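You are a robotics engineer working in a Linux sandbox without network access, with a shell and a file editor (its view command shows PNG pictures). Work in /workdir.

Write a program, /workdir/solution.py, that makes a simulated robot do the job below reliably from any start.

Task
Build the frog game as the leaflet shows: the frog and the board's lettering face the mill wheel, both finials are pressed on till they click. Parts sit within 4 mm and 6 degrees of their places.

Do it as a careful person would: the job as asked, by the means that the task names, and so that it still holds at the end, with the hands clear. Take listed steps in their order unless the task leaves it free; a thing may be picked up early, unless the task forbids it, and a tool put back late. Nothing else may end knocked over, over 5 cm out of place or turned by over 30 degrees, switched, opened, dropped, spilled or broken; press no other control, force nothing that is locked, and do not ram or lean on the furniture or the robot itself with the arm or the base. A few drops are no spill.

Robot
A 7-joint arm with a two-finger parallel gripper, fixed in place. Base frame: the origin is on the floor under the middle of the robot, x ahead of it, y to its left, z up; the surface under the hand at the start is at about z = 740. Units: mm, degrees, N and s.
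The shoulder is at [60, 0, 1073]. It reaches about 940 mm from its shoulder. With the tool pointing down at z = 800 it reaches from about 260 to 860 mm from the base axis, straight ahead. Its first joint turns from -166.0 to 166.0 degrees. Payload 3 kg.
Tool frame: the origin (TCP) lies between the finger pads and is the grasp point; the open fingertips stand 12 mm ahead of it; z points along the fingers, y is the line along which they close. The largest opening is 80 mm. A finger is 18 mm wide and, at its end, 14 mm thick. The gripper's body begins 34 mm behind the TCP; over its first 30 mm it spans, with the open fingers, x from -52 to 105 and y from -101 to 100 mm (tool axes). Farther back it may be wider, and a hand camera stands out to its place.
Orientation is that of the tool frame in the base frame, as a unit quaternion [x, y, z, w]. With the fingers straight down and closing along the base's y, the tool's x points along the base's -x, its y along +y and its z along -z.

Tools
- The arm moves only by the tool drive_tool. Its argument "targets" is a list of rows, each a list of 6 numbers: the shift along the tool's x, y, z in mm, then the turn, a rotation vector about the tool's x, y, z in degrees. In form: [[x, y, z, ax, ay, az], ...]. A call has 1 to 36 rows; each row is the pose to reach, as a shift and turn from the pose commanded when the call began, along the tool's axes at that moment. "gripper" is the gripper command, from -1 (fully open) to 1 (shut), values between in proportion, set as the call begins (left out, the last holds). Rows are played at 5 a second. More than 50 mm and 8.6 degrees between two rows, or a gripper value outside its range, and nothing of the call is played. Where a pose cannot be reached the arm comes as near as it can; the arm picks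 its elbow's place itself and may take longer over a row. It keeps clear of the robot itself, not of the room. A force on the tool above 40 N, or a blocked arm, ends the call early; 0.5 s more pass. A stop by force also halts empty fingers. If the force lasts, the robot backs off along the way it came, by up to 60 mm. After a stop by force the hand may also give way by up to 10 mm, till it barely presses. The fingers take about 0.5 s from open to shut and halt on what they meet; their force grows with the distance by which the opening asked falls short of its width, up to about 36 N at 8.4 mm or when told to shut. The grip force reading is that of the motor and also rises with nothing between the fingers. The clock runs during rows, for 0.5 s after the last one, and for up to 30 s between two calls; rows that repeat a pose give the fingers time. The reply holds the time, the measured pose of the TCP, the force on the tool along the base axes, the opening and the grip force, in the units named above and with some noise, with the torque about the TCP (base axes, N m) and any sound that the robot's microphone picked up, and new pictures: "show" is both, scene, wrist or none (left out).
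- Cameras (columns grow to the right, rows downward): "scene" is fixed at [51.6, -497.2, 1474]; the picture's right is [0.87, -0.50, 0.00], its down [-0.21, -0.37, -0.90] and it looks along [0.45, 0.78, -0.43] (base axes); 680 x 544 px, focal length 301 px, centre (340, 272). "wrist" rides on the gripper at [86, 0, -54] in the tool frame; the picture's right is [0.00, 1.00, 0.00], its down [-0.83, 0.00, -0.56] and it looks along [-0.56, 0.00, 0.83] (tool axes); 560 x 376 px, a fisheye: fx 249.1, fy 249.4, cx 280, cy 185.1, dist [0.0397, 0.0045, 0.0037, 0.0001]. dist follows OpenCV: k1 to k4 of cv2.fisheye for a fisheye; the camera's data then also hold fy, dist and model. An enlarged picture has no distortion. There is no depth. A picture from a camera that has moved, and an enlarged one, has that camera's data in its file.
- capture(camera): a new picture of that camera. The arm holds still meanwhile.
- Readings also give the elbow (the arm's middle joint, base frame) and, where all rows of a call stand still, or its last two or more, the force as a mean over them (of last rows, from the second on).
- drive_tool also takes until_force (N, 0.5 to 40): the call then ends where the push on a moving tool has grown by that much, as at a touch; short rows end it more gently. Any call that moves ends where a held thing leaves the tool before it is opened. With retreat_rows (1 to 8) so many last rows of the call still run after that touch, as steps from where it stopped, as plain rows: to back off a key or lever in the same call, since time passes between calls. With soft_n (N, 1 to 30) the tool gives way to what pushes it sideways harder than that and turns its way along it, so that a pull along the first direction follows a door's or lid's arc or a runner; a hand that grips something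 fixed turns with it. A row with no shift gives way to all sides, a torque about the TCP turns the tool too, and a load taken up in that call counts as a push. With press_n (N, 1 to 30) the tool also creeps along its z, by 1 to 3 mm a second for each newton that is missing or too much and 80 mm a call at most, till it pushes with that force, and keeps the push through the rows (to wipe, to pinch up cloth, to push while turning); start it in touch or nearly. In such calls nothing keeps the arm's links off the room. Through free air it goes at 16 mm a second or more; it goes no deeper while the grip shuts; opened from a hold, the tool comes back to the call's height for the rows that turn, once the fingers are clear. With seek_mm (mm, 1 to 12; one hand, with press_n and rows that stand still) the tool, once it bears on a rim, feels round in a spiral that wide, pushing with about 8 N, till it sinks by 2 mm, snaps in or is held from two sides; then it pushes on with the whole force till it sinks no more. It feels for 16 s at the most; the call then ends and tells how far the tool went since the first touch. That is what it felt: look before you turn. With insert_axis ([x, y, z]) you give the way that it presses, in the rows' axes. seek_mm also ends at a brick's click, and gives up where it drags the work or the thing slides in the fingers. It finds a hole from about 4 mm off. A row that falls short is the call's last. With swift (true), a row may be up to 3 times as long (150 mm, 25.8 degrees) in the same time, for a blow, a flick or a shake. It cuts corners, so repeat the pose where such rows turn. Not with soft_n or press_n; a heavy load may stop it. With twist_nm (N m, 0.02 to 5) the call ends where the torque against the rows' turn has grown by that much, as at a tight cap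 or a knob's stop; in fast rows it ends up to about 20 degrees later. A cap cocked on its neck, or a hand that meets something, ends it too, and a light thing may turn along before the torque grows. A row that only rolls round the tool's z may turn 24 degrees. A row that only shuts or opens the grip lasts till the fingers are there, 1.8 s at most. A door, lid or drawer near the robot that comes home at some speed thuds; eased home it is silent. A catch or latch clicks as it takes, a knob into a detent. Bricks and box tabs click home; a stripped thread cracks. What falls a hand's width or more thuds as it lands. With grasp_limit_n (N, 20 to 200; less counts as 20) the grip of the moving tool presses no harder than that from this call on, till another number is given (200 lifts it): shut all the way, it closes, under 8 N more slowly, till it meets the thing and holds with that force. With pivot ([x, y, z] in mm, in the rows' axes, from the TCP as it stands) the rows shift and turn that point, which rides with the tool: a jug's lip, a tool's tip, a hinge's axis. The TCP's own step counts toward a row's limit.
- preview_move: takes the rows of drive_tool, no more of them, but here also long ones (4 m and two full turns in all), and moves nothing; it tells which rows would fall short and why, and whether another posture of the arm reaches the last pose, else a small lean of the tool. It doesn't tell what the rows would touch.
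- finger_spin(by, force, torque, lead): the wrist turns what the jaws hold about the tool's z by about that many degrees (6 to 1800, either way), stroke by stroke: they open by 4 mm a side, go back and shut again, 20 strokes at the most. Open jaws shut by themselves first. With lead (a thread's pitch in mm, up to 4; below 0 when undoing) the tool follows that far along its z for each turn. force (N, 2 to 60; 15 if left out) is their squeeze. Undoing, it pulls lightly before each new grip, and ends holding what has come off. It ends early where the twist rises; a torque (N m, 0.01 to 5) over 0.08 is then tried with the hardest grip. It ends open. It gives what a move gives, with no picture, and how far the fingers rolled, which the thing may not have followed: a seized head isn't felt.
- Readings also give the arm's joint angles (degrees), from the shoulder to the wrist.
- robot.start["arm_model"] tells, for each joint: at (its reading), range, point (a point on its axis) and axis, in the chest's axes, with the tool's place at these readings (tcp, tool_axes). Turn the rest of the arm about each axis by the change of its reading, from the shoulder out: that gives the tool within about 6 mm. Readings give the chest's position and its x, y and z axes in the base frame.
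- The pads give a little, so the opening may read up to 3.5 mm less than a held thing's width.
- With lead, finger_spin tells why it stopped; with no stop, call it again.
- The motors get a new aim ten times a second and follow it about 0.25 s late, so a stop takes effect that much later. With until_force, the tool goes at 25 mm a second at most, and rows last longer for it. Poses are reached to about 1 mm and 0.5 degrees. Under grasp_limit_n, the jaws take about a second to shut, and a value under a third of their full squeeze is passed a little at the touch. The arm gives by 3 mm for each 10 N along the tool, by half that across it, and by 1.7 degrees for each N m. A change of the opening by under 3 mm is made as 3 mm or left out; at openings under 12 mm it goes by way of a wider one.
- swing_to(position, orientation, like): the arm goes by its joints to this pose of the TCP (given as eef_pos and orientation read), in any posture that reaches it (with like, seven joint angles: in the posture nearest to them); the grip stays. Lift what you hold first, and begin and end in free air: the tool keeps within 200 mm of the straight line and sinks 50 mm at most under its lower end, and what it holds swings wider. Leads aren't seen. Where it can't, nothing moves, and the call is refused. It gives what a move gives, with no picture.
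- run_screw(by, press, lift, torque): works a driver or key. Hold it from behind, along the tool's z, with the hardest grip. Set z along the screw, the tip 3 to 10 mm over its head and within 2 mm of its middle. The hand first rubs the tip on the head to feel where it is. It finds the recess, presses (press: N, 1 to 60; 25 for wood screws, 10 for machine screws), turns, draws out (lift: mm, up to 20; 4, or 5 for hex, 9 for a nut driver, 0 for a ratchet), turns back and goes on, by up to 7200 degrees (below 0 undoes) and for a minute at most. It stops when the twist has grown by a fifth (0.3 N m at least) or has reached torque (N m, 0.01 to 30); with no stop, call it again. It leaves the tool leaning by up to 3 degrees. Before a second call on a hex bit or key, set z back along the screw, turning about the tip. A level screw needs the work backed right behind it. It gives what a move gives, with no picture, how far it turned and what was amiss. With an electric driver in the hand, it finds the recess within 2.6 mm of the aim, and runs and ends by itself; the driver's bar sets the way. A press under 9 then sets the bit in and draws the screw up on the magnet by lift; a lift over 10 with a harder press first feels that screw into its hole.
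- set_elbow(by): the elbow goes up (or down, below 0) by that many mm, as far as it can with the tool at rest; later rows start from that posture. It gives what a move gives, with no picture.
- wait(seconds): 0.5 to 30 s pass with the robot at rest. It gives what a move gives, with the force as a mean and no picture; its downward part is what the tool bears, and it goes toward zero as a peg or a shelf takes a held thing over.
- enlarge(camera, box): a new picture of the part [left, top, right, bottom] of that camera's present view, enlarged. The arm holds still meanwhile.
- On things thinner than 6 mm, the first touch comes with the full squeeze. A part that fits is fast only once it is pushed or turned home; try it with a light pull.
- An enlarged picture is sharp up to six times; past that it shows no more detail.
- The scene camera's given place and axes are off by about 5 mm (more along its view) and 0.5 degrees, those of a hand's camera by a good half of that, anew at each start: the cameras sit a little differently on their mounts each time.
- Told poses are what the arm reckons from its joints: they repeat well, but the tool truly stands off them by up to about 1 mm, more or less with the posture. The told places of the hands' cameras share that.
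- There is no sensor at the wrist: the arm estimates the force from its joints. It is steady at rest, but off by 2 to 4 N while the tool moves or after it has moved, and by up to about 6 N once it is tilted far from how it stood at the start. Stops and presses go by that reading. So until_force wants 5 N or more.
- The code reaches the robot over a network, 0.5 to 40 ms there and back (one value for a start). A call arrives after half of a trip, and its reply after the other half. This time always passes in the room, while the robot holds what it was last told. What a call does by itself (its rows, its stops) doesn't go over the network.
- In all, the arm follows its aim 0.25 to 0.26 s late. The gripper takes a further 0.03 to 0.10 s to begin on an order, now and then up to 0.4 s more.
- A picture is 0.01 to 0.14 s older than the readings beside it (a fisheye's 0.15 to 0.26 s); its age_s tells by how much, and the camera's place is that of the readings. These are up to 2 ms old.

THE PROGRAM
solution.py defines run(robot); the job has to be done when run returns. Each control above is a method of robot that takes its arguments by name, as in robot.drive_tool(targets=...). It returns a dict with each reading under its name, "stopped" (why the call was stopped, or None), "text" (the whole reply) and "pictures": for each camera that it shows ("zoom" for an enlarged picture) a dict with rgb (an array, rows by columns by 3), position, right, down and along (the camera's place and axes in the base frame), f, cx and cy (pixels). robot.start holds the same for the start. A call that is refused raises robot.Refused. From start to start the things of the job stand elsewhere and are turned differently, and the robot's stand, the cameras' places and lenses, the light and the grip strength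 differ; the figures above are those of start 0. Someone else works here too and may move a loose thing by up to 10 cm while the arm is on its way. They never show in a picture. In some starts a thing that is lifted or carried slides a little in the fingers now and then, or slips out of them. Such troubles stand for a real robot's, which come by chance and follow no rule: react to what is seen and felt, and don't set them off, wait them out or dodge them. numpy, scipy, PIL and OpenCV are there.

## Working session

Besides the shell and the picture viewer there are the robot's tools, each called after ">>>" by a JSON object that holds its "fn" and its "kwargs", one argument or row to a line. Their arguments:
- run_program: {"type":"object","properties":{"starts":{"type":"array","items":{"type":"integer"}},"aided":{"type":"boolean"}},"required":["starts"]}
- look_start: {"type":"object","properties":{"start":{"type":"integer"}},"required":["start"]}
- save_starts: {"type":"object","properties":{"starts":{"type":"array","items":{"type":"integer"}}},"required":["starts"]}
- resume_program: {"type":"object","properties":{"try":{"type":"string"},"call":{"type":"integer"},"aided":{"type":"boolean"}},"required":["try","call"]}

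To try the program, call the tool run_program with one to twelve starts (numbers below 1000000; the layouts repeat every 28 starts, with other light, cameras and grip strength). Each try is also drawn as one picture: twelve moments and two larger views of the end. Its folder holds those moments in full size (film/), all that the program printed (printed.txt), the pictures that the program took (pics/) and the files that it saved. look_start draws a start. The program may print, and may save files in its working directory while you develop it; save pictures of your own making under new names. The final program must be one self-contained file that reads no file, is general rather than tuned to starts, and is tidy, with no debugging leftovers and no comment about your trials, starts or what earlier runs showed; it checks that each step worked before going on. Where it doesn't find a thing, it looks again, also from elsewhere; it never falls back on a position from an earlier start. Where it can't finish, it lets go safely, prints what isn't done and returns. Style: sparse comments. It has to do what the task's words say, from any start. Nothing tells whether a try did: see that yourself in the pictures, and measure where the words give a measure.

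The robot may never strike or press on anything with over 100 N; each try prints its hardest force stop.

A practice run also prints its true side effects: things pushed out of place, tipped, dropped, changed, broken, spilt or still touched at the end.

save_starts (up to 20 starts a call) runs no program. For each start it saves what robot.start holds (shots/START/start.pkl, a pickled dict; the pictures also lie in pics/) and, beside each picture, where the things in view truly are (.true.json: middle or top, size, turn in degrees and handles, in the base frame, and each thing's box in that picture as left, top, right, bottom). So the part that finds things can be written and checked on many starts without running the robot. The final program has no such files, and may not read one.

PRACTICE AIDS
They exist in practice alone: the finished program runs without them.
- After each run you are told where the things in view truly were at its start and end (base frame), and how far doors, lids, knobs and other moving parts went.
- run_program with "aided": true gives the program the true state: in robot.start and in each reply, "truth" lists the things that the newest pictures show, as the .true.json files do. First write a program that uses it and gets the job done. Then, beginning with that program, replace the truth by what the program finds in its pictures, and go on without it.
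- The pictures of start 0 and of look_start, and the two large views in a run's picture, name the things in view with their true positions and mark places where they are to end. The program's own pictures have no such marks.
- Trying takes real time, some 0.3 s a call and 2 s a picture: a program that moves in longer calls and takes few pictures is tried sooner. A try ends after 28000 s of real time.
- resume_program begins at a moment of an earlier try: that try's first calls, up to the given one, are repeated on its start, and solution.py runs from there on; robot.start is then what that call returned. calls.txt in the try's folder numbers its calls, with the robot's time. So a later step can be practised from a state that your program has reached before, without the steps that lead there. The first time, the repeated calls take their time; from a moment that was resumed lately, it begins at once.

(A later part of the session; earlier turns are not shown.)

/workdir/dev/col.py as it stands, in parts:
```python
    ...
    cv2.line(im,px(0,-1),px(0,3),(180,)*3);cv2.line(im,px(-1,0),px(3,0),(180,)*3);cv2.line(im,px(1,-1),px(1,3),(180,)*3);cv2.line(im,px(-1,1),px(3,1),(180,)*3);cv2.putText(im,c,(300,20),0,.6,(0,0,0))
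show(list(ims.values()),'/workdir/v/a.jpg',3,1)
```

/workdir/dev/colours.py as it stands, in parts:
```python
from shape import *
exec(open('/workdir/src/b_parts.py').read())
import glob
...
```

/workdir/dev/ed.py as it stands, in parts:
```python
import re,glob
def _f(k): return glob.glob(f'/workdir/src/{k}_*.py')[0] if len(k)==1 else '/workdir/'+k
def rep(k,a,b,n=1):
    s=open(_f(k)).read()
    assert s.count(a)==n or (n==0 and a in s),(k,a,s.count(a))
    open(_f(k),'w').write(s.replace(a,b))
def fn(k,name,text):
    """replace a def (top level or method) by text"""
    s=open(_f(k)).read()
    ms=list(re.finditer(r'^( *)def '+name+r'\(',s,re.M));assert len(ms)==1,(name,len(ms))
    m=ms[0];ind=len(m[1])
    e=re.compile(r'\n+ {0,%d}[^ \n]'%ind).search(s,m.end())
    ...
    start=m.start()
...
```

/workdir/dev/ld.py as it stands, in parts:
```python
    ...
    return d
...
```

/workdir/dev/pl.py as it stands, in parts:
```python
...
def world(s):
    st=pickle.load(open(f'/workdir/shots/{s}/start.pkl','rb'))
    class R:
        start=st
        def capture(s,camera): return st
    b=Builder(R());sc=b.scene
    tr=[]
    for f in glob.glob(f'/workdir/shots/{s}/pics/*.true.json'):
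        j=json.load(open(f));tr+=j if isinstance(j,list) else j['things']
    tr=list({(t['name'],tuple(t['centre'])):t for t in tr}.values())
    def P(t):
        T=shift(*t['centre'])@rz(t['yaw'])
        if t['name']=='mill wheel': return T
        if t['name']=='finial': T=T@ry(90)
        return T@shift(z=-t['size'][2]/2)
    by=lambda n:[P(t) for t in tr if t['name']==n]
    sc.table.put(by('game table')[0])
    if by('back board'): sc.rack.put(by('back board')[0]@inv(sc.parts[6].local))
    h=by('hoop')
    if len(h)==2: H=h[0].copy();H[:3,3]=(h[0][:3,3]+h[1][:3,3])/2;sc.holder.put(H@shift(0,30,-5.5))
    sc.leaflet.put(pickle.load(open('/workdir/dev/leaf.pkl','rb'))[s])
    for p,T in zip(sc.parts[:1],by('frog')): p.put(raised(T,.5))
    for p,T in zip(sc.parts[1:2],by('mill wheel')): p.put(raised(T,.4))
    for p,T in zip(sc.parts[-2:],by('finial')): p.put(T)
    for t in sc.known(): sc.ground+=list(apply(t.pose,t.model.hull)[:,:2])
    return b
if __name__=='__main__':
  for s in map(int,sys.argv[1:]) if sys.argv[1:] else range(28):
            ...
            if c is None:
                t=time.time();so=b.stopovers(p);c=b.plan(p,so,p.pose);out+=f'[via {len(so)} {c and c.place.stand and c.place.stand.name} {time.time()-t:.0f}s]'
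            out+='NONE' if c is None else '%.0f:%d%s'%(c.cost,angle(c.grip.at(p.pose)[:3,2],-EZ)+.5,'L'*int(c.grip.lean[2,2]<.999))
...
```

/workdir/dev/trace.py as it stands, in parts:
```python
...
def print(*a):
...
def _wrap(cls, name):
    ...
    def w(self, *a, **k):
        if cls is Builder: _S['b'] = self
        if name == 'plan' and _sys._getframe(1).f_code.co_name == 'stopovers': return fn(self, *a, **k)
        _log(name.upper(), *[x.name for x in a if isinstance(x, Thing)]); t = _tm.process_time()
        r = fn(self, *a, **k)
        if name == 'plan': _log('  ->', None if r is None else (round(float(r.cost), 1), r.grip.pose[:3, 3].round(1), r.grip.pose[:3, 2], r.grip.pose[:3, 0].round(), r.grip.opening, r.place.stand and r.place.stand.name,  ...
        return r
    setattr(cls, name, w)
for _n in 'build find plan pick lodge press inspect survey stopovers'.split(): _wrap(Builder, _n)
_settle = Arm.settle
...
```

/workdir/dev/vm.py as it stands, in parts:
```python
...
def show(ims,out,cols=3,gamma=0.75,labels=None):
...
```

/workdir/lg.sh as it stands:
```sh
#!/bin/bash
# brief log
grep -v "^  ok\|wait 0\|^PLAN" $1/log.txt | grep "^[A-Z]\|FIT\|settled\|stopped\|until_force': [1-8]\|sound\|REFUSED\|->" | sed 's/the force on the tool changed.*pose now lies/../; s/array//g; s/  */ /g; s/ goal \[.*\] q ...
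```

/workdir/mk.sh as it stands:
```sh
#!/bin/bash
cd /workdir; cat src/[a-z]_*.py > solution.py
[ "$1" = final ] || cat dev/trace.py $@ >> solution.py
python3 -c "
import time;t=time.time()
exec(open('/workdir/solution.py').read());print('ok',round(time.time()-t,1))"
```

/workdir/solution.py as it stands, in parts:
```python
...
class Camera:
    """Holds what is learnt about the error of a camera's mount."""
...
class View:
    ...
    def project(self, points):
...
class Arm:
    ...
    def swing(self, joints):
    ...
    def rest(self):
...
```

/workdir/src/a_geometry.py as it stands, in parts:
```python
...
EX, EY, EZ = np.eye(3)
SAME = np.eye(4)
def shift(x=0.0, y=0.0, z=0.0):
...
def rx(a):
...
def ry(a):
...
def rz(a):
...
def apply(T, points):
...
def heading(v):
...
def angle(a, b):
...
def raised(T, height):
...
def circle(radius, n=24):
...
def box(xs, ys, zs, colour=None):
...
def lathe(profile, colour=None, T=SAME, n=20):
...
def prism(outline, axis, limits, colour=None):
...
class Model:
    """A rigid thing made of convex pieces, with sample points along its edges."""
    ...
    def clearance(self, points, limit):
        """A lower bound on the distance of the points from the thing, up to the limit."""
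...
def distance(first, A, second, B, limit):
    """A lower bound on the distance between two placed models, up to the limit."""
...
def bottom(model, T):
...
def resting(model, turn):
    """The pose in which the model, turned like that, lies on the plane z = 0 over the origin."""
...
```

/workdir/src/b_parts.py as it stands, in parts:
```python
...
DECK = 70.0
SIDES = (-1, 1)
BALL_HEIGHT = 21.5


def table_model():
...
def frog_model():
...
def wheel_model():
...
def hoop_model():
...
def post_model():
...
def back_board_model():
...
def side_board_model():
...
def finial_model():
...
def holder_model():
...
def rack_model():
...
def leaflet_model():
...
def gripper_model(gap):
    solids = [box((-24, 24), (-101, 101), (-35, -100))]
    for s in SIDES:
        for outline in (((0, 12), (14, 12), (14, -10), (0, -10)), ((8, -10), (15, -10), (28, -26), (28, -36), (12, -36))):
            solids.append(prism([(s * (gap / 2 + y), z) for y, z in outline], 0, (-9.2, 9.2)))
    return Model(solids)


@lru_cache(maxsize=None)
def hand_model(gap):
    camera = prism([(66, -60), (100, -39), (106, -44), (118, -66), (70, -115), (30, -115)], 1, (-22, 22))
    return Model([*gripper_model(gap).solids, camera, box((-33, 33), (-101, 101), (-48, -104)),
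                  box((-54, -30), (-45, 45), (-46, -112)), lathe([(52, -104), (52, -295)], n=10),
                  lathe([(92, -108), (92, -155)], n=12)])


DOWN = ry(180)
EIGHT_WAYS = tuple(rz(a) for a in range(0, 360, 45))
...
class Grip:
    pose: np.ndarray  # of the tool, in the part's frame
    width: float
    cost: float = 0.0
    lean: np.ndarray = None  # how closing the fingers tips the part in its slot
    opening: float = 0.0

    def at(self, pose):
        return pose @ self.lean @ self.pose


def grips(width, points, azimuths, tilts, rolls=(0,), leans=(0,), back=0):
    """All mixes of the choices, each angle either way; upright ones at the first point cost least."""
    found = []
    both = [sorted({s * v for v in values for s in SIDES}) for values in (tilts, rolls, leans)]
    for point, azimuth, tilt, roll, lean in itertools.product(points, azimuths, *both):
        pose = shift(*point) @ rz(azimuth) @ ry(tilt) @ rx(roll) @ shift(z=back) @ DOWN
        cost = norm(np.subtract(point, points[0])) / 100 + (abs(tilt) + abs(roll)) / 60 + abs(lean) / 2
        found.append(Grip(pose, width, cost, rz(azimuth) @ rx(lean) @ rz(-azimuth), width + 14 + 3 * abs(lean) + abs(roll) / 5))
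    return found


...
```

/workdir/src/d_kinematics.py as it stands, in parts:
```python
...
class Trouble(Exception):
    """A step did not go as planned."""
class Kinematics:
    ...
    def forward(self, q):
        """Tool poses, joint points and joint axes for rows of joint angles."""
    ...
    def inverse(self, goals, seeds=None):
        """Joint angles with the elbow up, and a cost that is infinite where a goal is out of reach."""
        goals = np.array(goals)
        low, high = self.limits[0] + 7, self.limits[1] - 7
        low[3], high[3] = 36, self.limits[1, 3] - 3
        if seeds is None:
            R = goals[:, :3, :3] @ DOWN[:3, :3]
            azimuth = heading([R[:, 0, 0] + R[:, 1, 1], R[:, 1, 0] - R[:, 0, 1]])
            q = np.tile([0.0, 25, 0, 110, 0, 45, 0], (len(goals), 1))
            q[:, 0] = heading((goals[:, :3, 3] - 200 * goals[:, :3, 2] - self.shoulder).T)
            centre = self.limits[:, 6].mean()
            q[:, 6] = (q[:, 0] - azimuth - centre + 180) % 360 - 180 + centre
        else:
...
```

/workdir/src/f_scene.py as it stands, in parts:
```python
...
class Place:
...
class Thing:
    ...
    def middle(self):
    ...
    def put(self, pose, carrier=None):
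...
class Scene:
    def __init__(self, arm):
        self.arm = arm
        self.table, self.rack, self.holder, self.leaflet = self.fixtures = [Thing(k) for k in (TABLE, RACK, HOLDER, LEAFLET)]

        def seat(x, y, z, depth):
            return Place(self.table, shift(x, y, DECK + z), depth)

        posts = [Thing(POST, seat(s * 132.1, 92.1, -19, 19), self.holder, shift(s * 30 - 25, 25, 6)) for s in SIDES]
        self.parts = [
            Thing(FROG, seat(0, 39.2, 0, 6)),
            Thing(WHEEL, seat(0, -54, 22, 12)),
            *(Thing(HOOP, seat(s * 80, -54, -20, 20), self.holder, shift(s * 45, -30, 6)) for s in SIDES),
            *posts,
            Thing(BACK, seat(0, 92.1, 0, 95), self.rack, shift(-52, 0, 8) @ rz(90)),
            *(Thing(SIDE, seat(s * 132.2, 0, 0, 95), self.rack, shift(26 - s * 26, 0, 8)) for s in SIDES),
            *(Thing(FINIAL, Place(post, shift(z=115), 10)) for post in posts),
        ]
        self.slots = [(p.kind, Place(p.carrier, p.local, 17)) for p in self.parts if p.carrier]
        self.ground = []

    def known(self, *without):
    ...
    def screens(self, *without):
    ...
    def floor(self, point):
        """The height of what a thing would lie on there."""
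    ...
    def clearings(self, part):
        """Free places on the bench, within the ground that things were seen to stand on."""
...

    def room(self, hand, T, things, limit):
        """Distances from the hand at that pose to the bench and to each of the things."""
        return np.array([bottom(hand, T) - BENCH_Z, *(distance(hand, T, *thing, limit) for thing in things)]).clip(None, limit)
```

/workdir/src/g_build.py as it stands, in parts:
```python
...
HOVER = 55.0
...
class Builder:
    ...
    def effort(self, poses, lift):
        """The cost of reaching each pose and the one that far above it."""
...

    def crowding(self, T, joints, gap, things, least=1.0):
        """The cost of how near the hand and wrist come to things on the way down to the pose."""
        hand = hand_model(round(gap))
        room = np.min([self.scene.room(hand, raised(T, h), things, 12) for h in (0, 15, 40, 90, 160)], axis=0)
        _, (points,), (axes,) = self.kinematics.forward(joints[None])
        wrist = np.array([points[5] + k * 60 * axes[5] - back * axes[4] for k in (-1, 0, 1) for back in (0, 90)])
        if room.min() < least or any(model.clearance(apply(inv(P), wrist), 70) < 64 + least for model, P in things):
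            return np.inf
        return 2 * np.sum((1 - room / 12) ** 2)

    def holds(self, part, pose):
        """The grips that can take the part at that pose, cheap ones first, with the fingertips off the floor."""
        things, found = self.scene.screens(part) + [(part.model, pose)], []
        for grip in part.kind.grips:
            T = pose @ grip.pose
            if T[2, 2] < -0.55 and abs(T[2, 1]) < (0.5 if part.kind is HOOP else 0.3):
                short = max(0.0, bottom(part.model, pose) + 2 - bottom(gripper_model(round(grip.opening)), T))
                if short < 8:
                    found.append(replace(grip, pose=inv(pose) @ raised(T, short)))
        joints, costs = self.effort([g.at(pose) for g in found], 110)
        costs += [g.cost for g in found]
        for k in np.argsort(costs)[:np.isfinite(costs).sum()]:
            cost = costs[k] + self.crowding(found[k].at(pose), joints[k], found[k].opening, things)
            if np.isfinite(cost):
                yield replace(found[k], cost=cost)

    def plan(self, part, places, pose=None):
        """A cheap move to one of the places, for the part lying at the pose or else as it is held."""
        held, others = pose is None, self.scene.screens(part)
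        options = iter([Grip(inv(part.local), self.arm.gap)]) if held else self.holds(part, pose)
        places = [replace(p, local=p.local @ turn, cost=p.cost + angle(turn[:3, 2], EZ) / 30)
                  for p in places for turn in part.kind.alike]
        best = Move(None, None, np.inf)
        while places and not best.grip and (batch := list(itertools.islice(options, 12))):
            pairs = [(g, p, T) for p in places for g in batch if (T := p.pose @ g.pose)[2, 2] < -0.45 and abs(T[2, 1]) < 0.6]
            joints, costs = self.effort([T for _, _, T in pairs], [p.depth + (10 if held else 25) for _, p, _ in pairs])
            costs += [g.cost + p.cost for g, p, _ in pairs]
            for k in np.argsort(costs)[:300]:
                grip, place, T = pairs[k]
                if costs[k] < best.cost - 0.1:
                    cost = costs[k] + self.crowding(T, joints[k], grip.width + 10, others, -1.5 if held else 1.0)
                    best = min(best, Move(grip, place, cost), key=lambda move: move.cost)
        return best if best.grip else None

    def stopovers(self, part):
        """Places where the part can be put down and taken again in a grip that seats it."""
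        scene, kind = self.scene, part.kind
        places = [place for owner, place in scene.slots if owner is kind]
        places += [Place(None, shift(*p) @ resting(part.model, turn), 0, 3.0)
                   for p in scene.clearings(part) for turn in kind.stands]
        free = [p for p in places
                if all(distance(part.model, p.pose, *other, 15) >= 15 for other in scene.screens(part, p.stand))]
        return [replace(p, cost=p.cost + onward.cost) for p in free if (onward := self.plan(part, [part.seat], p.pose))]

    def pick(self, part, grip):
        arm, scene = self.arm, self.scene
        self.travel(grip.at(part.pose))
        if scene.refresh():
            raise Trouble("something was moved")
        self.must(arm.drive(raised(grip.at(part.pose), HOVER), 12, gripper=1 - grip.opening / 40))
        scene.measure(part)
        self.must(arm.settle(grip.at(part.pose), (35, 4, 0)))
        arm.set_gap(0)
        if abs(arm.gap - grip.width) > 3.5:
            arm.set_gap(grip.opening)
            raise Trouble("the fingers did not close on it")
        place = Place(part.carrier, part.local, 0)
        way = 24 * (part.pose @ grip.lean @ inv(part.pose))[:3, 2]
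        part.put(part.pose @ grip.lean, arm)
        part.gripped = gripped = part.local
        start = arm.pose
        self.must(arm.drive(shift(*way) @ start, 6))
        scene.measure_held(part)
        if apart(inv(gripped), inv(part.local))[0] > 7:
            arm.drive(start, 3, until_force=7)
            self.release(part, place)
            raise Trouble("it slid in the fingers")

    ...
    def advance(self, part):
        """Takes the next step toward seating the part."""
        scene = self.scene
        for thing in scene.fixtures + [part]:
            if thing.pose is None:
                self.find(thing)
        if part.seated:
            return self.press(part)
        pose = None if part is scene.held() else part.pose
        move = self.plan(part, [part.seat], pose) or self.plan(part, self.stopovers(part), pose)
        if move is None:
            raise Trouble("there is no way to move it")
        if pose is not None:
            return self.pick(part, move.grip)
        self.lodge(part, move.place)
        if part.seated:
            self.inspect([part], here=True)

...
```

```bash
cd /workdir && cat > /tmp/e.py <<'E'
import sys;sys.path.insert(0,'/workdir/dev')
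from ed import *
s=open('/workdir/src/b_parts.py').read();a=s.index('def grips(')
open('/workdir/src/b_parts.py','w').write(s[:a]+'''def grips(width, points, azimuths, tilts, rolls=(0,), leans=(0,), back=0, cost=0.0, play=14):
    """All mixes of the choices, each angle either way; upright ones at the first point cost least."""
    found = []
    azimuths = sorted({(s * a + b) % 360 for s in SIDES for a in azimuths for b in (0, 180)})
    both = [sorted({s * v for v in values for s in SIDES}) for values in (tilts, rolls, leans)]
    for point, azimuth, tilt, roll, lean in itertools.product(points, azimuths, *both):
        pose = shift(*point) @ rz(azimuth) @ ry(tilt) @ rx(roll) @ shift(z=back) @ DOWN
        extra = norm(np.subtract(point, points[0])) / 100 + (abs(tilt) + abs(roll)) / 60 + abs(lean) / 2
        opening = min(width + play + 3 * abs(lean) + abs(roll) / 5, 80)
        found.append(Grip(pose, width, cost + extra, rz(azimuth) @ rx(lean) @ rz(-azimuth), opening))
    return found


def lying(turn, found):
    """Grips that are given for a part which is turned like that."""
    return [replace(g, pose=inv(turn) @ g.pose) for g in found]


UP_TO_55 = (0, 12, 24, 35, 45, 55)
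ALL_ROUND = (*UP_TO_55, 70, 90, 110, 125, 140)

FROG_GRIPS = (grips(39.5, [(0, 0, 45)], [90], ALL_ROUND)
              + grips(40.5, [(0, 0, 45)], [70, 90], ALL_ROUND, (0, 14), cost=1.5)
              + grips(62, [(0, 0, 15)], [0], ALL_ROUND[3:], (0, 12), cost=2, play=18))
WHEEL_GRIPS = (grips(28, [(0, 0, 16.5)], [0], UP_TO_55, (0, 11))
               + grips(64.5, [(0, 0, 0)], [90, 78], UP_TO_55, (0, 11), cost=2))
HOOP_GRIPS = (grips(7.5, [(0, 0, 62.5)], [0], (0, 10, 20, 30), (0, 14, 28), back=4)
              + grips(59.5, [(0, 0, 34)], [90], ALL_ROUND[3:], (0, 12), back=3, cost=3, play=12))
POST_GRIPS = (grips(22, [(0, 0, 97), (0, 0, 75), (0, 0, 50)], [0, 90], ALL_ROUND)
              + grips(22, [(0, 0, 97), (0, 0, 75), (0, 0, 50)], [0, 90], ALL_ROUND, cost=2, play=6))
BACK_GRIPS = grips(8, [(0, 0, 99), (-50, 0, 94), (50, 0, 94), (-95, 0, 83), (95, 0, 83)], [0], range(0, 41, 8), leans=(0, 4))
SIDE_GRIPS = (grips(8, [(0, 12, 58), (0, 50, 73), (0, -25, 45), (0, -60, 33)], [90], range(0, 57, 8), leans=(0, 4))
              + [g for y, height in ((-30, 62), (-55, 52), (-15, 68))
                 for g in lying(rx(-90), grips(height, [(0, height / 2, -y)], [0], ALL_ROUND[3:], (0, 14), back=3, cost=3, play=12))])
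FINIAL_GRIPS = (grips(26.5, [(0, 0, 22)], range(0, 91, 30), ALL_ROUND)
                + lying(ry(90), grips(26.5, [(23, 0, 0)], [0, 15], UP_TO_55, (0, 10), cost=2.5))
                + lying(ry(90), grips(36.5, [(15, 0, 0)], range(30, 91, 15), UP_TO_55, (0, 10), cost=3.5)))


@dataclass
class Kind:
    name: str
    model: Model
    patch: tuple  # colour, width and height of what catches the eye, and how far off the middle that may be
    lies: tuple = (SAME,)  # the ways it can lie, the usual one first
    grips: list = ()
    alike: tuple = (SAME,)  # turns that leave it the same in its seat
    same: tuple = (SAME,)  # turns that can't be seen
    stands: tuple = ()  # the ways it can be put down on the bench


TABLE = Kind("game table", table_model(), ("green", 200, DECK, 50))
RACK = Kind("board rack", rack_model(), ("red", 90, 50, 80))
HOLDER = Kind("post holder", holder_model(), ("brass", 30, 65, 80))
LEAFLET = Kind("leaflet", leaflet_model(), ("paper", 250, 80, 200))
FROG = Kind("frog", frog_model(), ("lime", 45, 40, 24), (SAME,), FROG_GRIPS, stands=EIGHT_WAYS)
WHEEL = Kind("mill wheel", wheel_model(), ("yellow", 30, 18, 14), (SAME,), WHEEL_GRIPS,
             [rz(a) @ rx(b) for b in (0, -10, 10, -20, 20) for a in (0, 180)], [rx(a) for a in range(0, 360, 90)], EIGHT_WAYS[:4])
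HOOP = Kind("hoop", hoop_model(), ("brass", 40, 4, 36), (rx(90),), HOOP_GRIPS, (SAME, rz(180)),
            stands=[T @ rx(90) for T in EIGHT_WAYS])
POST = Kind("corner post", post_model(), ("wood", 40, 11, 60), (ry(90),), POST_GRIPS, EIGHT_WAYS[::2],
            stands=[T @ ry(90) for T in EIGHT_WAYS])
BACK = Kind("back board", back_board_model(), ("green", 110, 8, 70), (rx(90), rx(-90)), BACK_GRIPS, stands=EIGHT_WAYS)
SIDE = Kind("side board", side_board_model(), ("red", 70, 8, 50), (ry(90), ry(-90)), SIDE_GRIPS,
            stands=[T @ ry(a) for T in EIGHT_WAYS for a in (0, 90, -90)])
FINIAL = Kind("finial", finial_model(), ("red", 27, 14, 14), (ry(90), SAME), FINIAL_GRIPS, [rz(a) for a in range(0, 360, 15)],
              [rz(a) for a in range(360)], (SAME, *(T @ ry(90) for T in EIGHT_WAYS)))

''')
rep('b','BALL_HEIGHT = 21.5\n','')
fn('g','holds','''
    def holds(self, part, pose):
        """The grips that can take the part at that pose, cheap ones first, with the fingertips off the floor."""
        scene, others = self.scene, self.scene.screens(part)
        found = [g for g in part.kind.grips if (T := pose @ g.pose)[2, 2] < -0.55 and abs(T[2, 1]) < 0.5]
        joints, costs = self.effort([g.at(pose) for g in found], HOVER)
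        costs += [g.cost for g in found]
        for k in np.argsort(costs)[:np.isfinite(costs).sum()]:
            grip, fingers = found[k], gripper_model(round(found[k].opening))
            least = max(0.0, bottom(part.model, pose) + 2 - bottom(fingers, pose @ grip.pose))
            for short in np.arange(least, 11.5, 2.5):
                if scene.room(fingers, raised(grip.at(pose), short), others, 2).min() >= 1:
                    grip = replace(grip, pose=inv(pose) @ raised(pose @ grip.pose, short), by_tips=short > 7)
                    cost = costs[k] + (short - least) / 3 + self.crowding(grip.at(pose), joints[k], grip.opening, [*others, (part.model, pose)])
                    if np.isfinite(cost):
                        yield replace(grip, cost=cost)
                    break
''')
rep('b','''    opening: float = 0.0
''','''    opening: float = 0.0
    by_tips: bool = False
''')
rep('g','''        places = [replace(p, local=p.local @ turn, cost=p.cost + angle(turn[:3, 2], EZ) / 30)
                  for p in places for turn in part.kind.alike]
''','''        places = [replace(p, local=p.local @ turn) for p in places for turn in part.kind.alike]
''')
rep('g','costs += [g.cost + p.cost for g, p, _ in pairs]','costs += [g.cost + p.cost + 2 * abs(T[2, 1]) for g, p, T in pairs]')
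fn('g','stopovers','''
    def route(self, part, pose):
        """The next move toward the seat: straight there, or else by way of places for a new grip."""
        goals, spare = [part.seat], None
        for _ in range(3):
            if spare is not None:
                onward = [(p, self.plan(part, goals, p.pose)) for p in spare]
                goals = [replace(p, cost=p.cost + move.cost) for p, move in onward if move]
            if move := self.plan(part, goals, pose):
                return move
            spare = self.scene.stopovers(part) if spare is None else [p for p, move in onward if not move]
        raise Trouble("there is no way to move it")
''')
rep('g','''        move = self.plan(part, [part.seat], pose) or self.plan(part, self.stopovers(part), pose)
        if move is None:
            raise Trouble("there is no way to move it")
''','''        move = self.route(part, pose)
''')
rep('f','''    def room(self''','''    def stopovers(self, part):
        places = [place for owner, place in self.slots if owner is part.kind]
        places += [Place(None, shift(*p) @ resting(part.model, turn), 0, 3.0) for p in self.clearings(part) for turn in part.kind.stands]
        return [p for p in places if all(distance(part.model, p.pose, *other, 15) >= 15 for other in self.screens(part, p.stand))]

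    def room(self''')
rep('f','''        self.ground = []
''','''        self.slots += [(SIDE, Place(self.rack, shift(x, 55 * s, 93.5) @ rz(a) @ shift(y=-40) @ rx(-90), 17))
                       for x in (-52, 0, 52) for s in SIDES for a in (0, 180)]
        self.ground = []
''')
rep('dev/trace.py',"if name == 'plan' and _sys._getframe(1).f_code.co_name == 'stopovers': return fn(self, *a, **k)","pass")
rep('dev/trace.py',"if name == 'plan':","if name == 'route':")
rep('dev/trace.py',"find plan pick lodge press inspect survey stopovers","find route pick lodge press inspect survey")
rep('lg.sh','PLAN','ROUTE')
s=open('/workdir/dev/pl.py').read();a=s.index("if __name__")
open('/workdir/dev/pl.py','w').write(s[:a]+'''def tell(b,p):
    t=time.time();out=f' {p.name[:2]} '
    try: c=b.route(p,p.pose)
    except Trouble: return out+f'NONE({time.time()-t:.0f}s)'
    out+='%.0f:%d%s'%(c.cost,angle(c.grip.at(p.pose)[:3,2],-EZ)+.5,'L'*int(c.grip.lean[2,2]<.999))
    if c.place.stand is not p.seat.stand: out+=f'[w{c.grip.width:.0f} via {c.place.stand and c.place.stand.name} {angle(c.place.pose[:3,2],EZ):.0f} {time.time()-t:.0f}s]'
    return out
if __name__=='__main__':
  for s in map(int,sys.argv[1:]) if sys.argv[1:] else range(28):
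    b=world(s);out=f'{s:2d}:'
    for p in b.scene.parts:
        out+=f' {p.name[:4]} ?' if p.pose is None else tell(b,p)
        p.put(p.seat.pose,p.seat.stand)
    print(out,flush=True)
''')
E
python3 /tmp/e.py && ./mk.sh && cd dev && (python3 pl.py $(seq 0 13) > /tmp/a.txt & python3 pl.py $(seq 14 27) > /tmp/b.txt; wait; cat /tmp/a.txt /tmp/b.txt)
```

```text
[0] ok 0.8
 0: fr 1:0 mi 1:0 ho 3:28 ho 1:20 co 0:0 co 1:12 ba 1:8 si 1:8 si 1:8 fi NONE(31s) fi 11:0[w26 via None 90 25s]
 1: fr 1:0 mi 1:0 ho 3:28 ho 1:20 co 0:0 co 0:0 ba 0:0 si 1:8 si 1:8 fi 3:45 fi 3:45
 2: fr 1:0 mi 1:0 ho 3:28 ho 1:20 co 0:0 co 0:0 ba 1:24 si 3:16 si 1:8 fi 3:45 fi NONE(19s)
 3: fr 1:0 mi NONE(7s) ho 3:28 ho 1:20 co 0:0 co 0:0 ba 0:0 si 1:8 si 0:8 fi 3:45 fi 4:45
 4: fr 1:0 mi 1:0 ho 3:28 ho 1:20 co 0:0 co 0:0 ba 1:16 si 1:8 si 0:8 fi 4:35 fi 4:35
 5: fr 3:12 mi 1:0 ho 3:28 ho 1:20 co 0:0 co 0:0 ba 0:0 si 10:48L si 0:8 fi 3:45 fi 5:35
 6: fr 1:0 mi 1:0 ho 3:28 ho 1:20 co 0:0 co 1:12 ba 1:16 si 6:4L si 0:8 fi 5:35 fi 11:20[w26 via None 90 23s]
 7: fr 2:0 mi 1:0 ho 3:28 ho 1:20 co 0:0 co 0:0 ba 0:0 si 1:8 si 0:8 fi 3:45 fi 3:35
 8: fr 1:0 mi 1:0 ho 3:28 ho 1:20 co 0:0 co 0:0 ba 0:0 si 1:8 si 0:8 fi 5:35 fi 3:45
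 9: fr 1:0 mi 1:0 ho 3:28 ho 1:20 co 0:0 co 0:0 ba 0:8 si 3:0 si 1:8 fi 3:45 fi 9:35
10: fr 1:0 mi 1:0 ho 3:28 ho 1:20 co 0:0 co 0:0 ba 0:0 si 1:8 si 0:8 fi 12:26[w26 via None 90 32s] fi NONE(46s)
11: fr 1:0 mi 1:0 ho 3:28 ho 1:20 co 0:0 co 0:0 ba 0:0 si 1:8 si 0:8 fi 9:35 fi 3:45
12: fr 1:0 mi 1:0 ho 3:28 ho 1:20 co 0:0 co 0:0 ba 0:0 si 1:8 si 1:8 fi 4:35 fi 3:45
13: fr 2:0 mi 1:0 ho 3:28 ho 1:20 co 1:24 co 0:0 ba 5:24[w8 via None 0 3s] si 1:8 si 1:16 fi 11:20[w26 via None 90 26s] fi 4:45
14: fr 1:0 mi 2:35 ho 3:28 ho 2:17 co 0:0 co 1:12 ba 2:32 si 1:8 si 5:24[w8 via None 0 18s] fi 3:45 fi 11:0[w26 via None 90 32s]
15: fr 2:0 mi 1:0 ho 3:28 ho 1:20 co 1:12 co 1:12 ba 0:0 si 1:8 si 0:8 fi 7:35 fi 3:35
16: fr 3:0 mi 1:0 ho 3:28 ho 1:20 co 0:0 co 0:0 ba 0:0 si 1:8 si 0:8 fi 3:45 fi 3:45
17: fr 1:0 mi 1:0 ho 3:28 ho 1:20 co 0:0 co 1:24 ba 1:8 si 1:8 si 1:8 fi 13:10[w36 via None 90 23s] fi 3:45
18: fr 2:0 mi 1:0 ho 3:28 ho 1:20 co 0:0 co 0:0 ba 0:0 si 1:8 si 1:0 fi 3:45 fi 13:16[w36 via None 90 18s]
19: fr 1:0 mi 1:0 ho 3:28 ho 1:20 co 0:0 co 0:0 ba 5:32L si 1:8 si 1:32 fi 5:45 fi 3:45
20: fr 1:0 mi 1:0 ho 3:28 ho 1:20 co 0:0 co 0:0 ba 0:0 si 1:8 si 0:8 fi 9:35 fi 5:35
21: fr 3:12 mi 1:0 ho 3:28 ho 1:20 co 0:0 co 0:0 ba 0:0 si 2:32 si 0:8 fi 5:35 fi 5:35
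22: fr 1:0 mi 1:0 ho 3:28 ho 1:20 co 0:0 co 0:0 ba 0:0 si 1:8 si 0:8 fi 4:35 fi 12:0[w26 via None 90 26s]
23: fr 1:0 mi 1:0 ho 3:28 ho 1:20 co 0:0 co 0:0 ba 1:16 si 1:8 si 1:8 fi 11:35[w26 via None 90 31s] fi 3:45
24: fr 1:0 mi 1:0 ho 3:28 ho 1:20 co 0:0 co 1:12 ba 0:0 si 1:8 si 0:8 fi 3:45 fi 3:35
25: fr 1:0 mi 1:0 ho 3:28 ho 1:20 co 0:0 co 0:0 ba 0:0 si 1:8 si 1:8 fi 3:45 fi 5:35
26: fr 1:0 mi 2:12 ho 3:28 ho 1:20 co 1:12 co 1:12 ba 0:0 si 5:24 si 1:0 fi 13:0[w26 via None 90 40s] fi 3:35
27: fr 1:0 mi 1:0 ho 3:28 ho 1:20 co 0:0 co 0:0 ba 0:0 si 1:8 si 0:8 fi 10:45 fi 5:35
```

```bash
cd /workdir/dev && cat > top.py <<'E'
from pl import *
def topview(b,c,R=260,extra=(),k=1.0):
    im=np.full((int(2*R*k),int(2*R*k),3),255,np.uint8)
    px=lambda P:np.c_[R-(P[:,1]-c[1]),R-(P[:,0]-c[0])]*k
    for r in(860,):cv2.circle(im,tuple(map(int,px(np.zeros((1,3)))[0])),int(r*k),(200,200,255))
    for m,T,col in [(t.model,t.pose,(0,0,0)) for t in b.scene.known()]+list(extra):
        for s in m.solids: cv2.polylines(im,[cv2.convexHull(px(apply(T,s.corners)).astype(np.int32))],True,col)
    return im
def upto(s,i):
    b=world(s)
    for p in b.scene.parts[:i]: p.put(p.seat.pose,p.seat.stand)
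    return b,b.scene.parts[i]
if __name__=='__main__':
  ims=[]
  for s,i in((0,9),(2,10),(3,1),(10,10),(13,6),(14,8)):
    b,p=upto(s,i);H=list(b.holds(p,p.pose))
    print(s,p.name,p.middle,norm(p.middle[:2]).round(),len(H),[(g.width,round(g.cost)) for g in H[:5]])
    ims.append(topview(b,p.middle,extra=[(p.model,p.pose,(255,0,0))]))
  show(ims,'/workdir/v/a.jpg',3,1,labels=[0,2,3,10,13,14])
E
python3 top.py
```

```text
0 finial [614.74 594.58 754.  ] 855.0 0 []
2 finial [476.71 663.8  754.  ] 817.0 0 []
3 mill wheel [787.  426.  754.4] 895.0 0 []
10 finial [800.94 488.85 754.  ] 938.0 0 []
13 back board [136. 847. 807.] 858.0 60 [(8, 1), (8, 1), (8, 1), (8, 1), (8, 1)]
14 side board [101.32 817.39 794.  ] 824.0 108 [(8, 1), (8, 1), (8, 1), (8, 1), (8, 1)]
```

View /workdir/v/a.jpg

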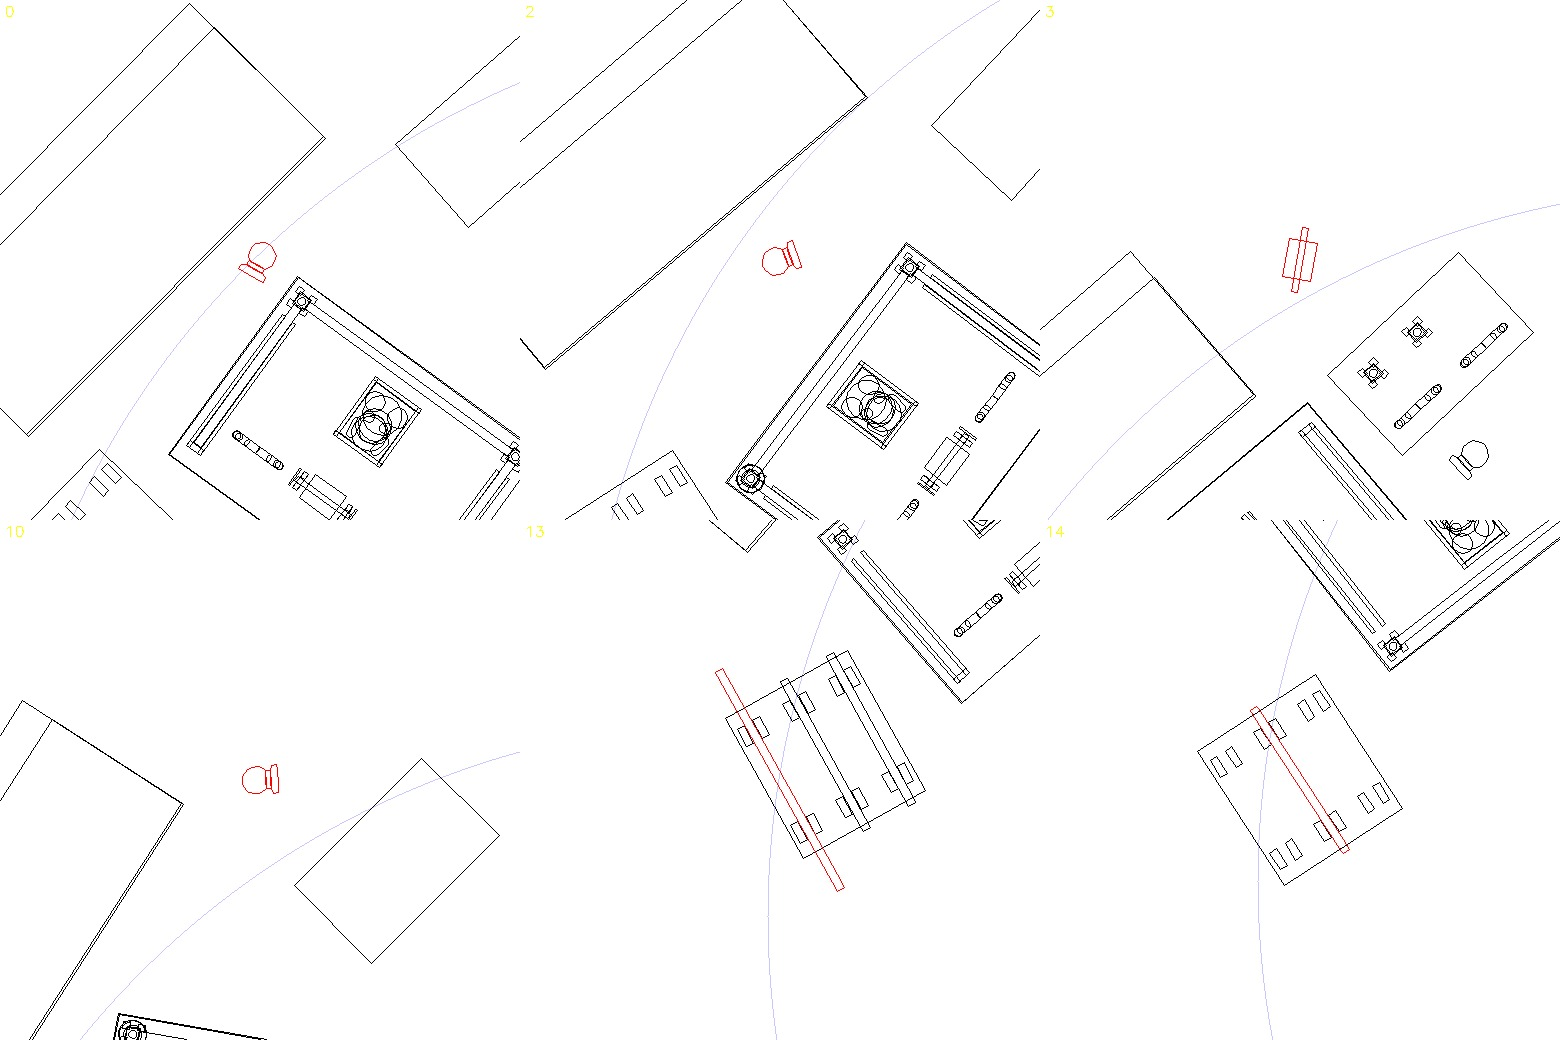

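```bash
cd /workdir/dev && cat > t1.py <<'E'
from top import *
for s,i,j in((0,9,0),(2,10,0),(3,1,1),(10,10,10)):
    b,_=upto(s,j);p=b.scene.parts[i];pose=p.pose
    G=[g for g in p.kind.grips if (T:=pose@g.pose)[2,2]<-.55 and abs(T[2,1])<.5]
    q,c=b.kinematics.inverse([g.at(pose) for g in G]);_,c2=b.effort([g.at(pose) for g in G],55)
    print(s,len(G),np.isfinite(c).sum(),np.isfinite(c2).sum(), b.kinematics.shoulder)
    names=['bench']+[t.name for t in b.scene.known()];R=[]
    for g,qq,cc in zip(G,q,c):
        if np.isfinite(cc):
            T=g.at(pose);T=raised(T,max(0,742-bottom(gripper_model(round(g.opening)),T)))
            r=np.min([b.scene.room(hand_model(round(g.opening)),raised(T,h),b.scene.screens(),12) for h in(0,15,40,90,160)],0)
            R.append((r.min().round(1),names[r.argmin()],g.width,round(angle(T[:3,2],-EZ)),round(heading(T[:3,0])),qq.round()))
    for r in sorted(R,key=lambda r:-r[0])[:4]: print('   ',*r)
print(b.kinematics.limits)
E
python3 t1.py
```

```text
0 822 259 259 [  60.1    0.1 1072.7]
    -3.2 finial 26.5 45 169 [38. 78.  3. 46. 51. 56. 29.]
    -9.9 game table 36.5 10 -165 [45. 80.  1. 37.  9. 59. 26.]
    -10.0 game table 36.5 10 0 [  46.   76.    1.   45.    8.   53. -139.]
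    -10.0 game table 36.5 10 15 [  45.   80.    1.   36.    9.   59. -154.]
2 822 364 364 [  60.     -0.19 1073.1 ]
    2.0 bench 36.5 16 20 [  61.   69.   -1.   56.  -18.   54. -128.]
    2.0 bench 36.5 16 35 [  57.   62.    1.   74.    8.   30. -166.]
    2.0 bench 36.5 12 35 [  59.   63.   -1.   70.   -7.   36. -151.]
    2.0 bench 36.5 16 35 [  61.   66.   -1.   63.  -18.   46. -141.]
3 264 57 57 [  60.     0.  1072.9]
    0.8 corner post 64.5 16 -100 [ 30.  80.   0.  39.   2.  45. -50.]
    -1.1 corner post 28 16 170 [30. 77.  0. 43.  1. 44. 38.]
    -1.1 corner post 28 16 -10 [  30.   77.    0.   43.    1.   44. -142.]
    -1.3 leaflet 28 24 170 [ 33.  76.  -2.  45. -22.  43.  57.]
10 822 0 0 [  59.9     0.01 1073.  ]
[[-164.  -99. -164.    6. -164.  -33. -209.]
 [ 164.   99.  164.  174.  164.  179.  119.]]
```

```bash
cd /workdir && cat src/[a-z]_*.py > solution.py && cat >> solution.py <<'E'

def run(robot):
    arm=Arm(robot)
    ims=[]
    for a in (-90,-45,0,45,90,135):
        T=shift(480,-100,1150)@rz(a)@DOWN
        arm.swing(arm.kinematics.inverse([T])[0][0]);arm.rest()
        v=View(robot.start['pictures']['scene'],Camera())
        u=v.project(apply(arm.pose,[[0,0,-130]]))[0]
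        z=View(robot.enlarge(camera='scene',box=[int(u[0]-90),int(u[1]-90),int(u[0]+90),int(u[1]+90)])['pictures']['zoom'],Camera())
        im=z.lens['rgb'].copy()
        for s in hand_model(80).solids[5:]:
            cv2.polylines(im,[cv2.convexHull(z.project(apply(arm.pose,s.corners)).astype(np.int32))],True,(255,0,0))
        ims.append(im)
    cv2.imwrite('hand.jpg',np.vstack([np.hstack(ims[:3]),np.hstack(ims[3:])])[...,::-1])
E
```

```text
(no output)
```

>>> {"fn": "run_program", "kwargs": {
  "starts": [0],
  "aided": true
}}

```text
start 0: the program ran to its end; ended at 17 s after 19 calls; force stops 0; side effects: none; picture: runs/014_start0/film.png
truly, at the start (base frame, mm): game table middle [421.0, 500.0, 791.0], turned -126.0 degrees; corner post middle [732.0, 412.0, 808.0], turned -49.0 degrees; hoop middle [696.0, 369.0, 779.0], turned -49.0 degrees; corner post middle [771.0, 367.0, 808.0], turned -49.0 degrees; hoop middle [755.0, 301.0, 779.0], turned -49.0 degrees; back board middle [282.0, 782.0, 807.0], turned 46.0 degrees; side board middle [319.0, 746.0, 794.0], turned -44.0 degrees; side board middle [356.0, 710.0, 794.0], turned -44.0 degrees; frog middle [591.0, 348.0, 777.0], turned 55.0 degrees; mill wheel middle [565.0, 170.0, 754.0], turned 142.0 degrees; finial middle [614.0, 595.0, 754.0], turned -30.0 degrees; finial middle [493.0, 233.0, 754.0], turned -175.0 degrees
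truly, at the end (base frame, mm): game table middle [421.0, 500.0, 791.0], turned -126.0 degrees; corner post middle [732.0, 412.0, 808.0], turned -49.0 degrees; hoop middle [696.0, 369.0, 779.0], turned -49.0 degrees; corner post middle [771.0, 367.0, 808.0], turned -49.0 degrees; hoop middle [755.0, 301.0, 779.0], turned -49.0 degrees; back board middle [282.0, 782.0, 807.0], turned 46.0 degrees; side board middle [319.0, 746.0, 794.0], turned -44.0 degrees; side board middle [356.0, 710.0, 794.0], turned -44.0 degrees; frog middle [591.0, 348.0, 777.0], turned 55.0 degrees; mill wheel middle [565.0, 170.0, 754.0], turned 142.0 degrees; finial middle [614.0, 595.0, 754.0], turned -30.0 degrees; finial middle [493.0, 233.0, 754.0], turned -175.0 degrees
```

View /workdir/runs/014_start0/hand.jpg

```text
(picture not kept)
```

```bash
cd /workdir && cat > /tmp/e.py <<'E'
import sys;sys.path.insert(0,'/workdir/dev')
from ed import *
fn('b','hand_model','''
def hand_model(gap):
    camera = prism([(66, -60), (100, -39), (106, -44), (116, -66), (65, -115), (30, -115)], 1, (-17, 17))
    return Model([*gripper_model(gap).solids, camera, box((-53, -28), (-28, 28), (-48, -112)),
                  box((-38, 38), (-94, 94), (-100, -155)), lathe([(47, -104), (50, -175), (56, -295)], n=12)])
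''')
rep('b','box((-24, 24), (-101, 101), (-35, -100))','prism([(s * x, z) for s in SIDES for x, z in ((23, -35), (33, -85), (33, -100))], 1, (-101, 101))')
rep('b','''FROG_GRIPS = (grips(39.5, [(0, 0, 45)], [90], ALL_ROUND)
              + grips(40.5, [(0, 0, 45)], [70, 90], ALL_ROUND, (0, 14), cost=1.5)
''','''FROG_GRIPS = (grips(39.5, [(0, 0, 45)], [90], ALL_ROUND)
              + grips(40.5, [(0, 0, 45)], [70, 90], ALL_ROUND, (0, 14), cost=1.5, play=18)
''')
rep('b','''                + lying(ry(90), grips(26.5, [(23, 0, 0)], [0, 15], UP_TO_55, (0, 10), cost=2.5))
                + lying(ry(90), grips(36.5, [(15, 0, 0)], range(30, 91, 15), UP_TO_55, (0, 10), cost=3.5)))
''','''                + lying(ry(90), grips(26.5, [(22, 0, 0)], [0, 12], UP_TO_55, (0, 12), cost=2.5, play=18))
                + [g for back in (0, 5) for g in lying(ry(90), grips(
                    36, [(15, 0, 0)], range(30, 91, 15), UP_TO_55, (0, 12), back=back, cost=3.5 + back / 2, play=18))])
''')
rep('d','low[3], high[3] = 36,','low[3], high[3] = 33,')
fn('g','crowding','''
    def crowding(self, T, joints, gap, things, least=1.0):
        """The cost of how near the hand and wrist come to things on the way down to the pose."""
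        hand, room = hand_model(round(gap)), 12
        for height in (0, 15, 40, 90, 160):
            room = np.minimum(room, self.scene.room(hand, raised(T, height), things, 12))
            if room.min() < least:
                return np.inf
        _, (points,), (axes,) = self.kinematics.forward(joints[None])
        wrist = np.array([points[5] + k * 55 * axes[5] - back * axes[4] for k in (-1, 0, 1) for back in (0, 90, 180)])
        if any(model.clearance(apply(inv(P), wrist), 70) < 60 + least for model, P in things):
            return np.inf
        return 2 * np.sum((1 - room / 12) ** 2)
''')
rep('f','''        self.slots = [(p.kind, Place(p.carrier, p.local, 17)) for p in self.parts if p.carrier]
''','''        self.slots = [(p.kind, Place(p.carrier, p.local, 17)) for p in self.parts if p.carrier is self.holder]
''')
rep('f','''        self.slots += [(SIDE, Place(self.rack, shift(x, 55 * s, 93.5) @ rz(a) @ shift(y=-40) @ rx(-90), 17))
                       for x in (-52, 0, 52) for s in SIDES for a in (0, 180)]
''','''        racked = ([(BACK, shift(y=y) @ rz(90)) for y in (0, -55, 55)] + [(SIDE, shift(y=y)) for y in (0, -25, 25)]
                  + [(SIDE, shift(0, y - 40, 85.5) @ rx(-90)) for y in (-55, 55)])
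        self.slots += [(kind, Place(self.rack, shift(x, 0, 8) @ rz(a) @ T, 19))
                       for kind, T in racked for x in (-52, 0, 52) for a in (0, 180)]
''')
rep('g','''    def pick(self''','''    def share_seats(self, part):
        """Lets twins trade seats if that makes for easier moves."""
        def cost(part, seat):
            move = self.plan(part, [seat], part.pose)
            return move.cost if move else 15

        for twin in self.scene.known(part):
            if twin.kind is part.kind and not twin.seated:
                if cost(part, twin.seat) + cost(twin, part.seat) < cost(part, part.seat) + cost(twin, twin.seat) - 0.5:
                    part.seat, twin.seat = twin.seat, part.seat

    def walled_in(self, part):
        """Whether a part that can be taken now would be out of reach once its turn has come."""
        def cost():
            return min((grip.cost for grip in itertools.islice(self.holds(part, part.pose), 6)), default=np.inf)

        now = cost()
        earlier = {p: (p.carrier, p.local) for p in self.scene.parts if p.kind is not FINIAL}
        for p in earlier:
            p.carrier, p.local = p.seat.stand, p.seat.local
        later = cost()
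        for p in earlier:
            p.carrier, p.local = earlier[p]
        return later > now + 4

    def pick(self''')
rep('dev/pl.py','''        out+=f' {p.name[:4]} ?' if''','''        if p.kind is POST or p.kind is BACK:
            for f in b.scene.parts[-2:]:
                if b.walled_in(f):
                    m=b.plan(f,b.scene.stopovers(f),f.pose);out+=f' EARLY {m.cost:.0f}';f.put(m.place.pose)
        b.share_seats(p)
        out+=f' {p.name[:4]} ?' if''')
E
python3 /tmp/e.py && ./mk.sh && cd dev && (python3 pl.py $(seq 0 13) > /tmp/a.txt & python3 pl.py $(seq 14 27) > /tmp/b.txt; wait; cat /tmp/a.txt /tmp/b.txt | sed 's/ [a-z][a-z] [01]:[0-9]*\b//g')
```

```text
[0] ok 1.1
 0: ho 3:28 fi NONE(28s) fi 11:0[w26 via None 90 22s]
 1: ho 3:28 fi 3:45 fi 3:45
 2: ho 3:28 EARLY 9 si 3:16 fi 3:45 fi 3:35
 3: mi NONE(4s) ho 3:28 fi 3:45 fi 4:35
 4: ho 3:28 fi 4:35 fi 3:35
 5: fr 2:24 ho 3:28 si 5:24L fi 3:45 fi 4:35
 6: ho 3:28 si 6:4L fi 4:35 fi 8:35
 7: fr 2:0 ho 3:28 fi 3:45 fi 3:35
 8: ho 3:28 fi 3:35 fi 3:45
 9: ho 3:28 si 3:0 fi 3:45 fi 8:46
10: ho 3:28 EARLY 15 fi 12:27[w26 via None 90 28s] fi 3:47
11: ho 3:28 fi 8:35 fi 3:45
12: ho 3:28 fi 4:35 fi 3:45
13: fr 2:0 ho 3:28 ba 5:24[w8 via None 0 5s] fi 8:35 fi 4:45
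14: mi 2:35 ho 3:28 ba 2:24 si 2:16[w8 via board rack 0 21s] fi 3:45 fi 11:0[w26 via None 90 26s]
15: fr 2:0 ho 3:28 fi 6:35 fi 3:45
16: fr 3:0 ho 3:28 fi 3:45 fi 3:45
17: ho 3:28 fi 12:17[w26 via None 90 25s] fi 3:45
18: fr 2:0 ho 3:28 fi 3:45 fi 13:17[w36 via None 90 23s]
19: ho 3:28 ba 4:32L fi 4:35 fi 3:45
20: ho 3:28 fi 8:35 fi 5:35
21: fr 2:0 ho 3:28 si 2:32 fi 3:35 fi 4:35
22: ho 3:28 fi 4:35 fi 11:37
23: ho 3:28 fi 11:12[w26 via None 90 42s] fi 3:45
24: ho 3:28 fi 3:45 fi 3:35
25: ho 3:28 fi 3:45 fi 4:35
26: ho 3:28 si 3:16 fi 11:20[w26 via None 90 42s] fi 3:45
27: ho 3:28 fi 8:37 fi 5:35
```

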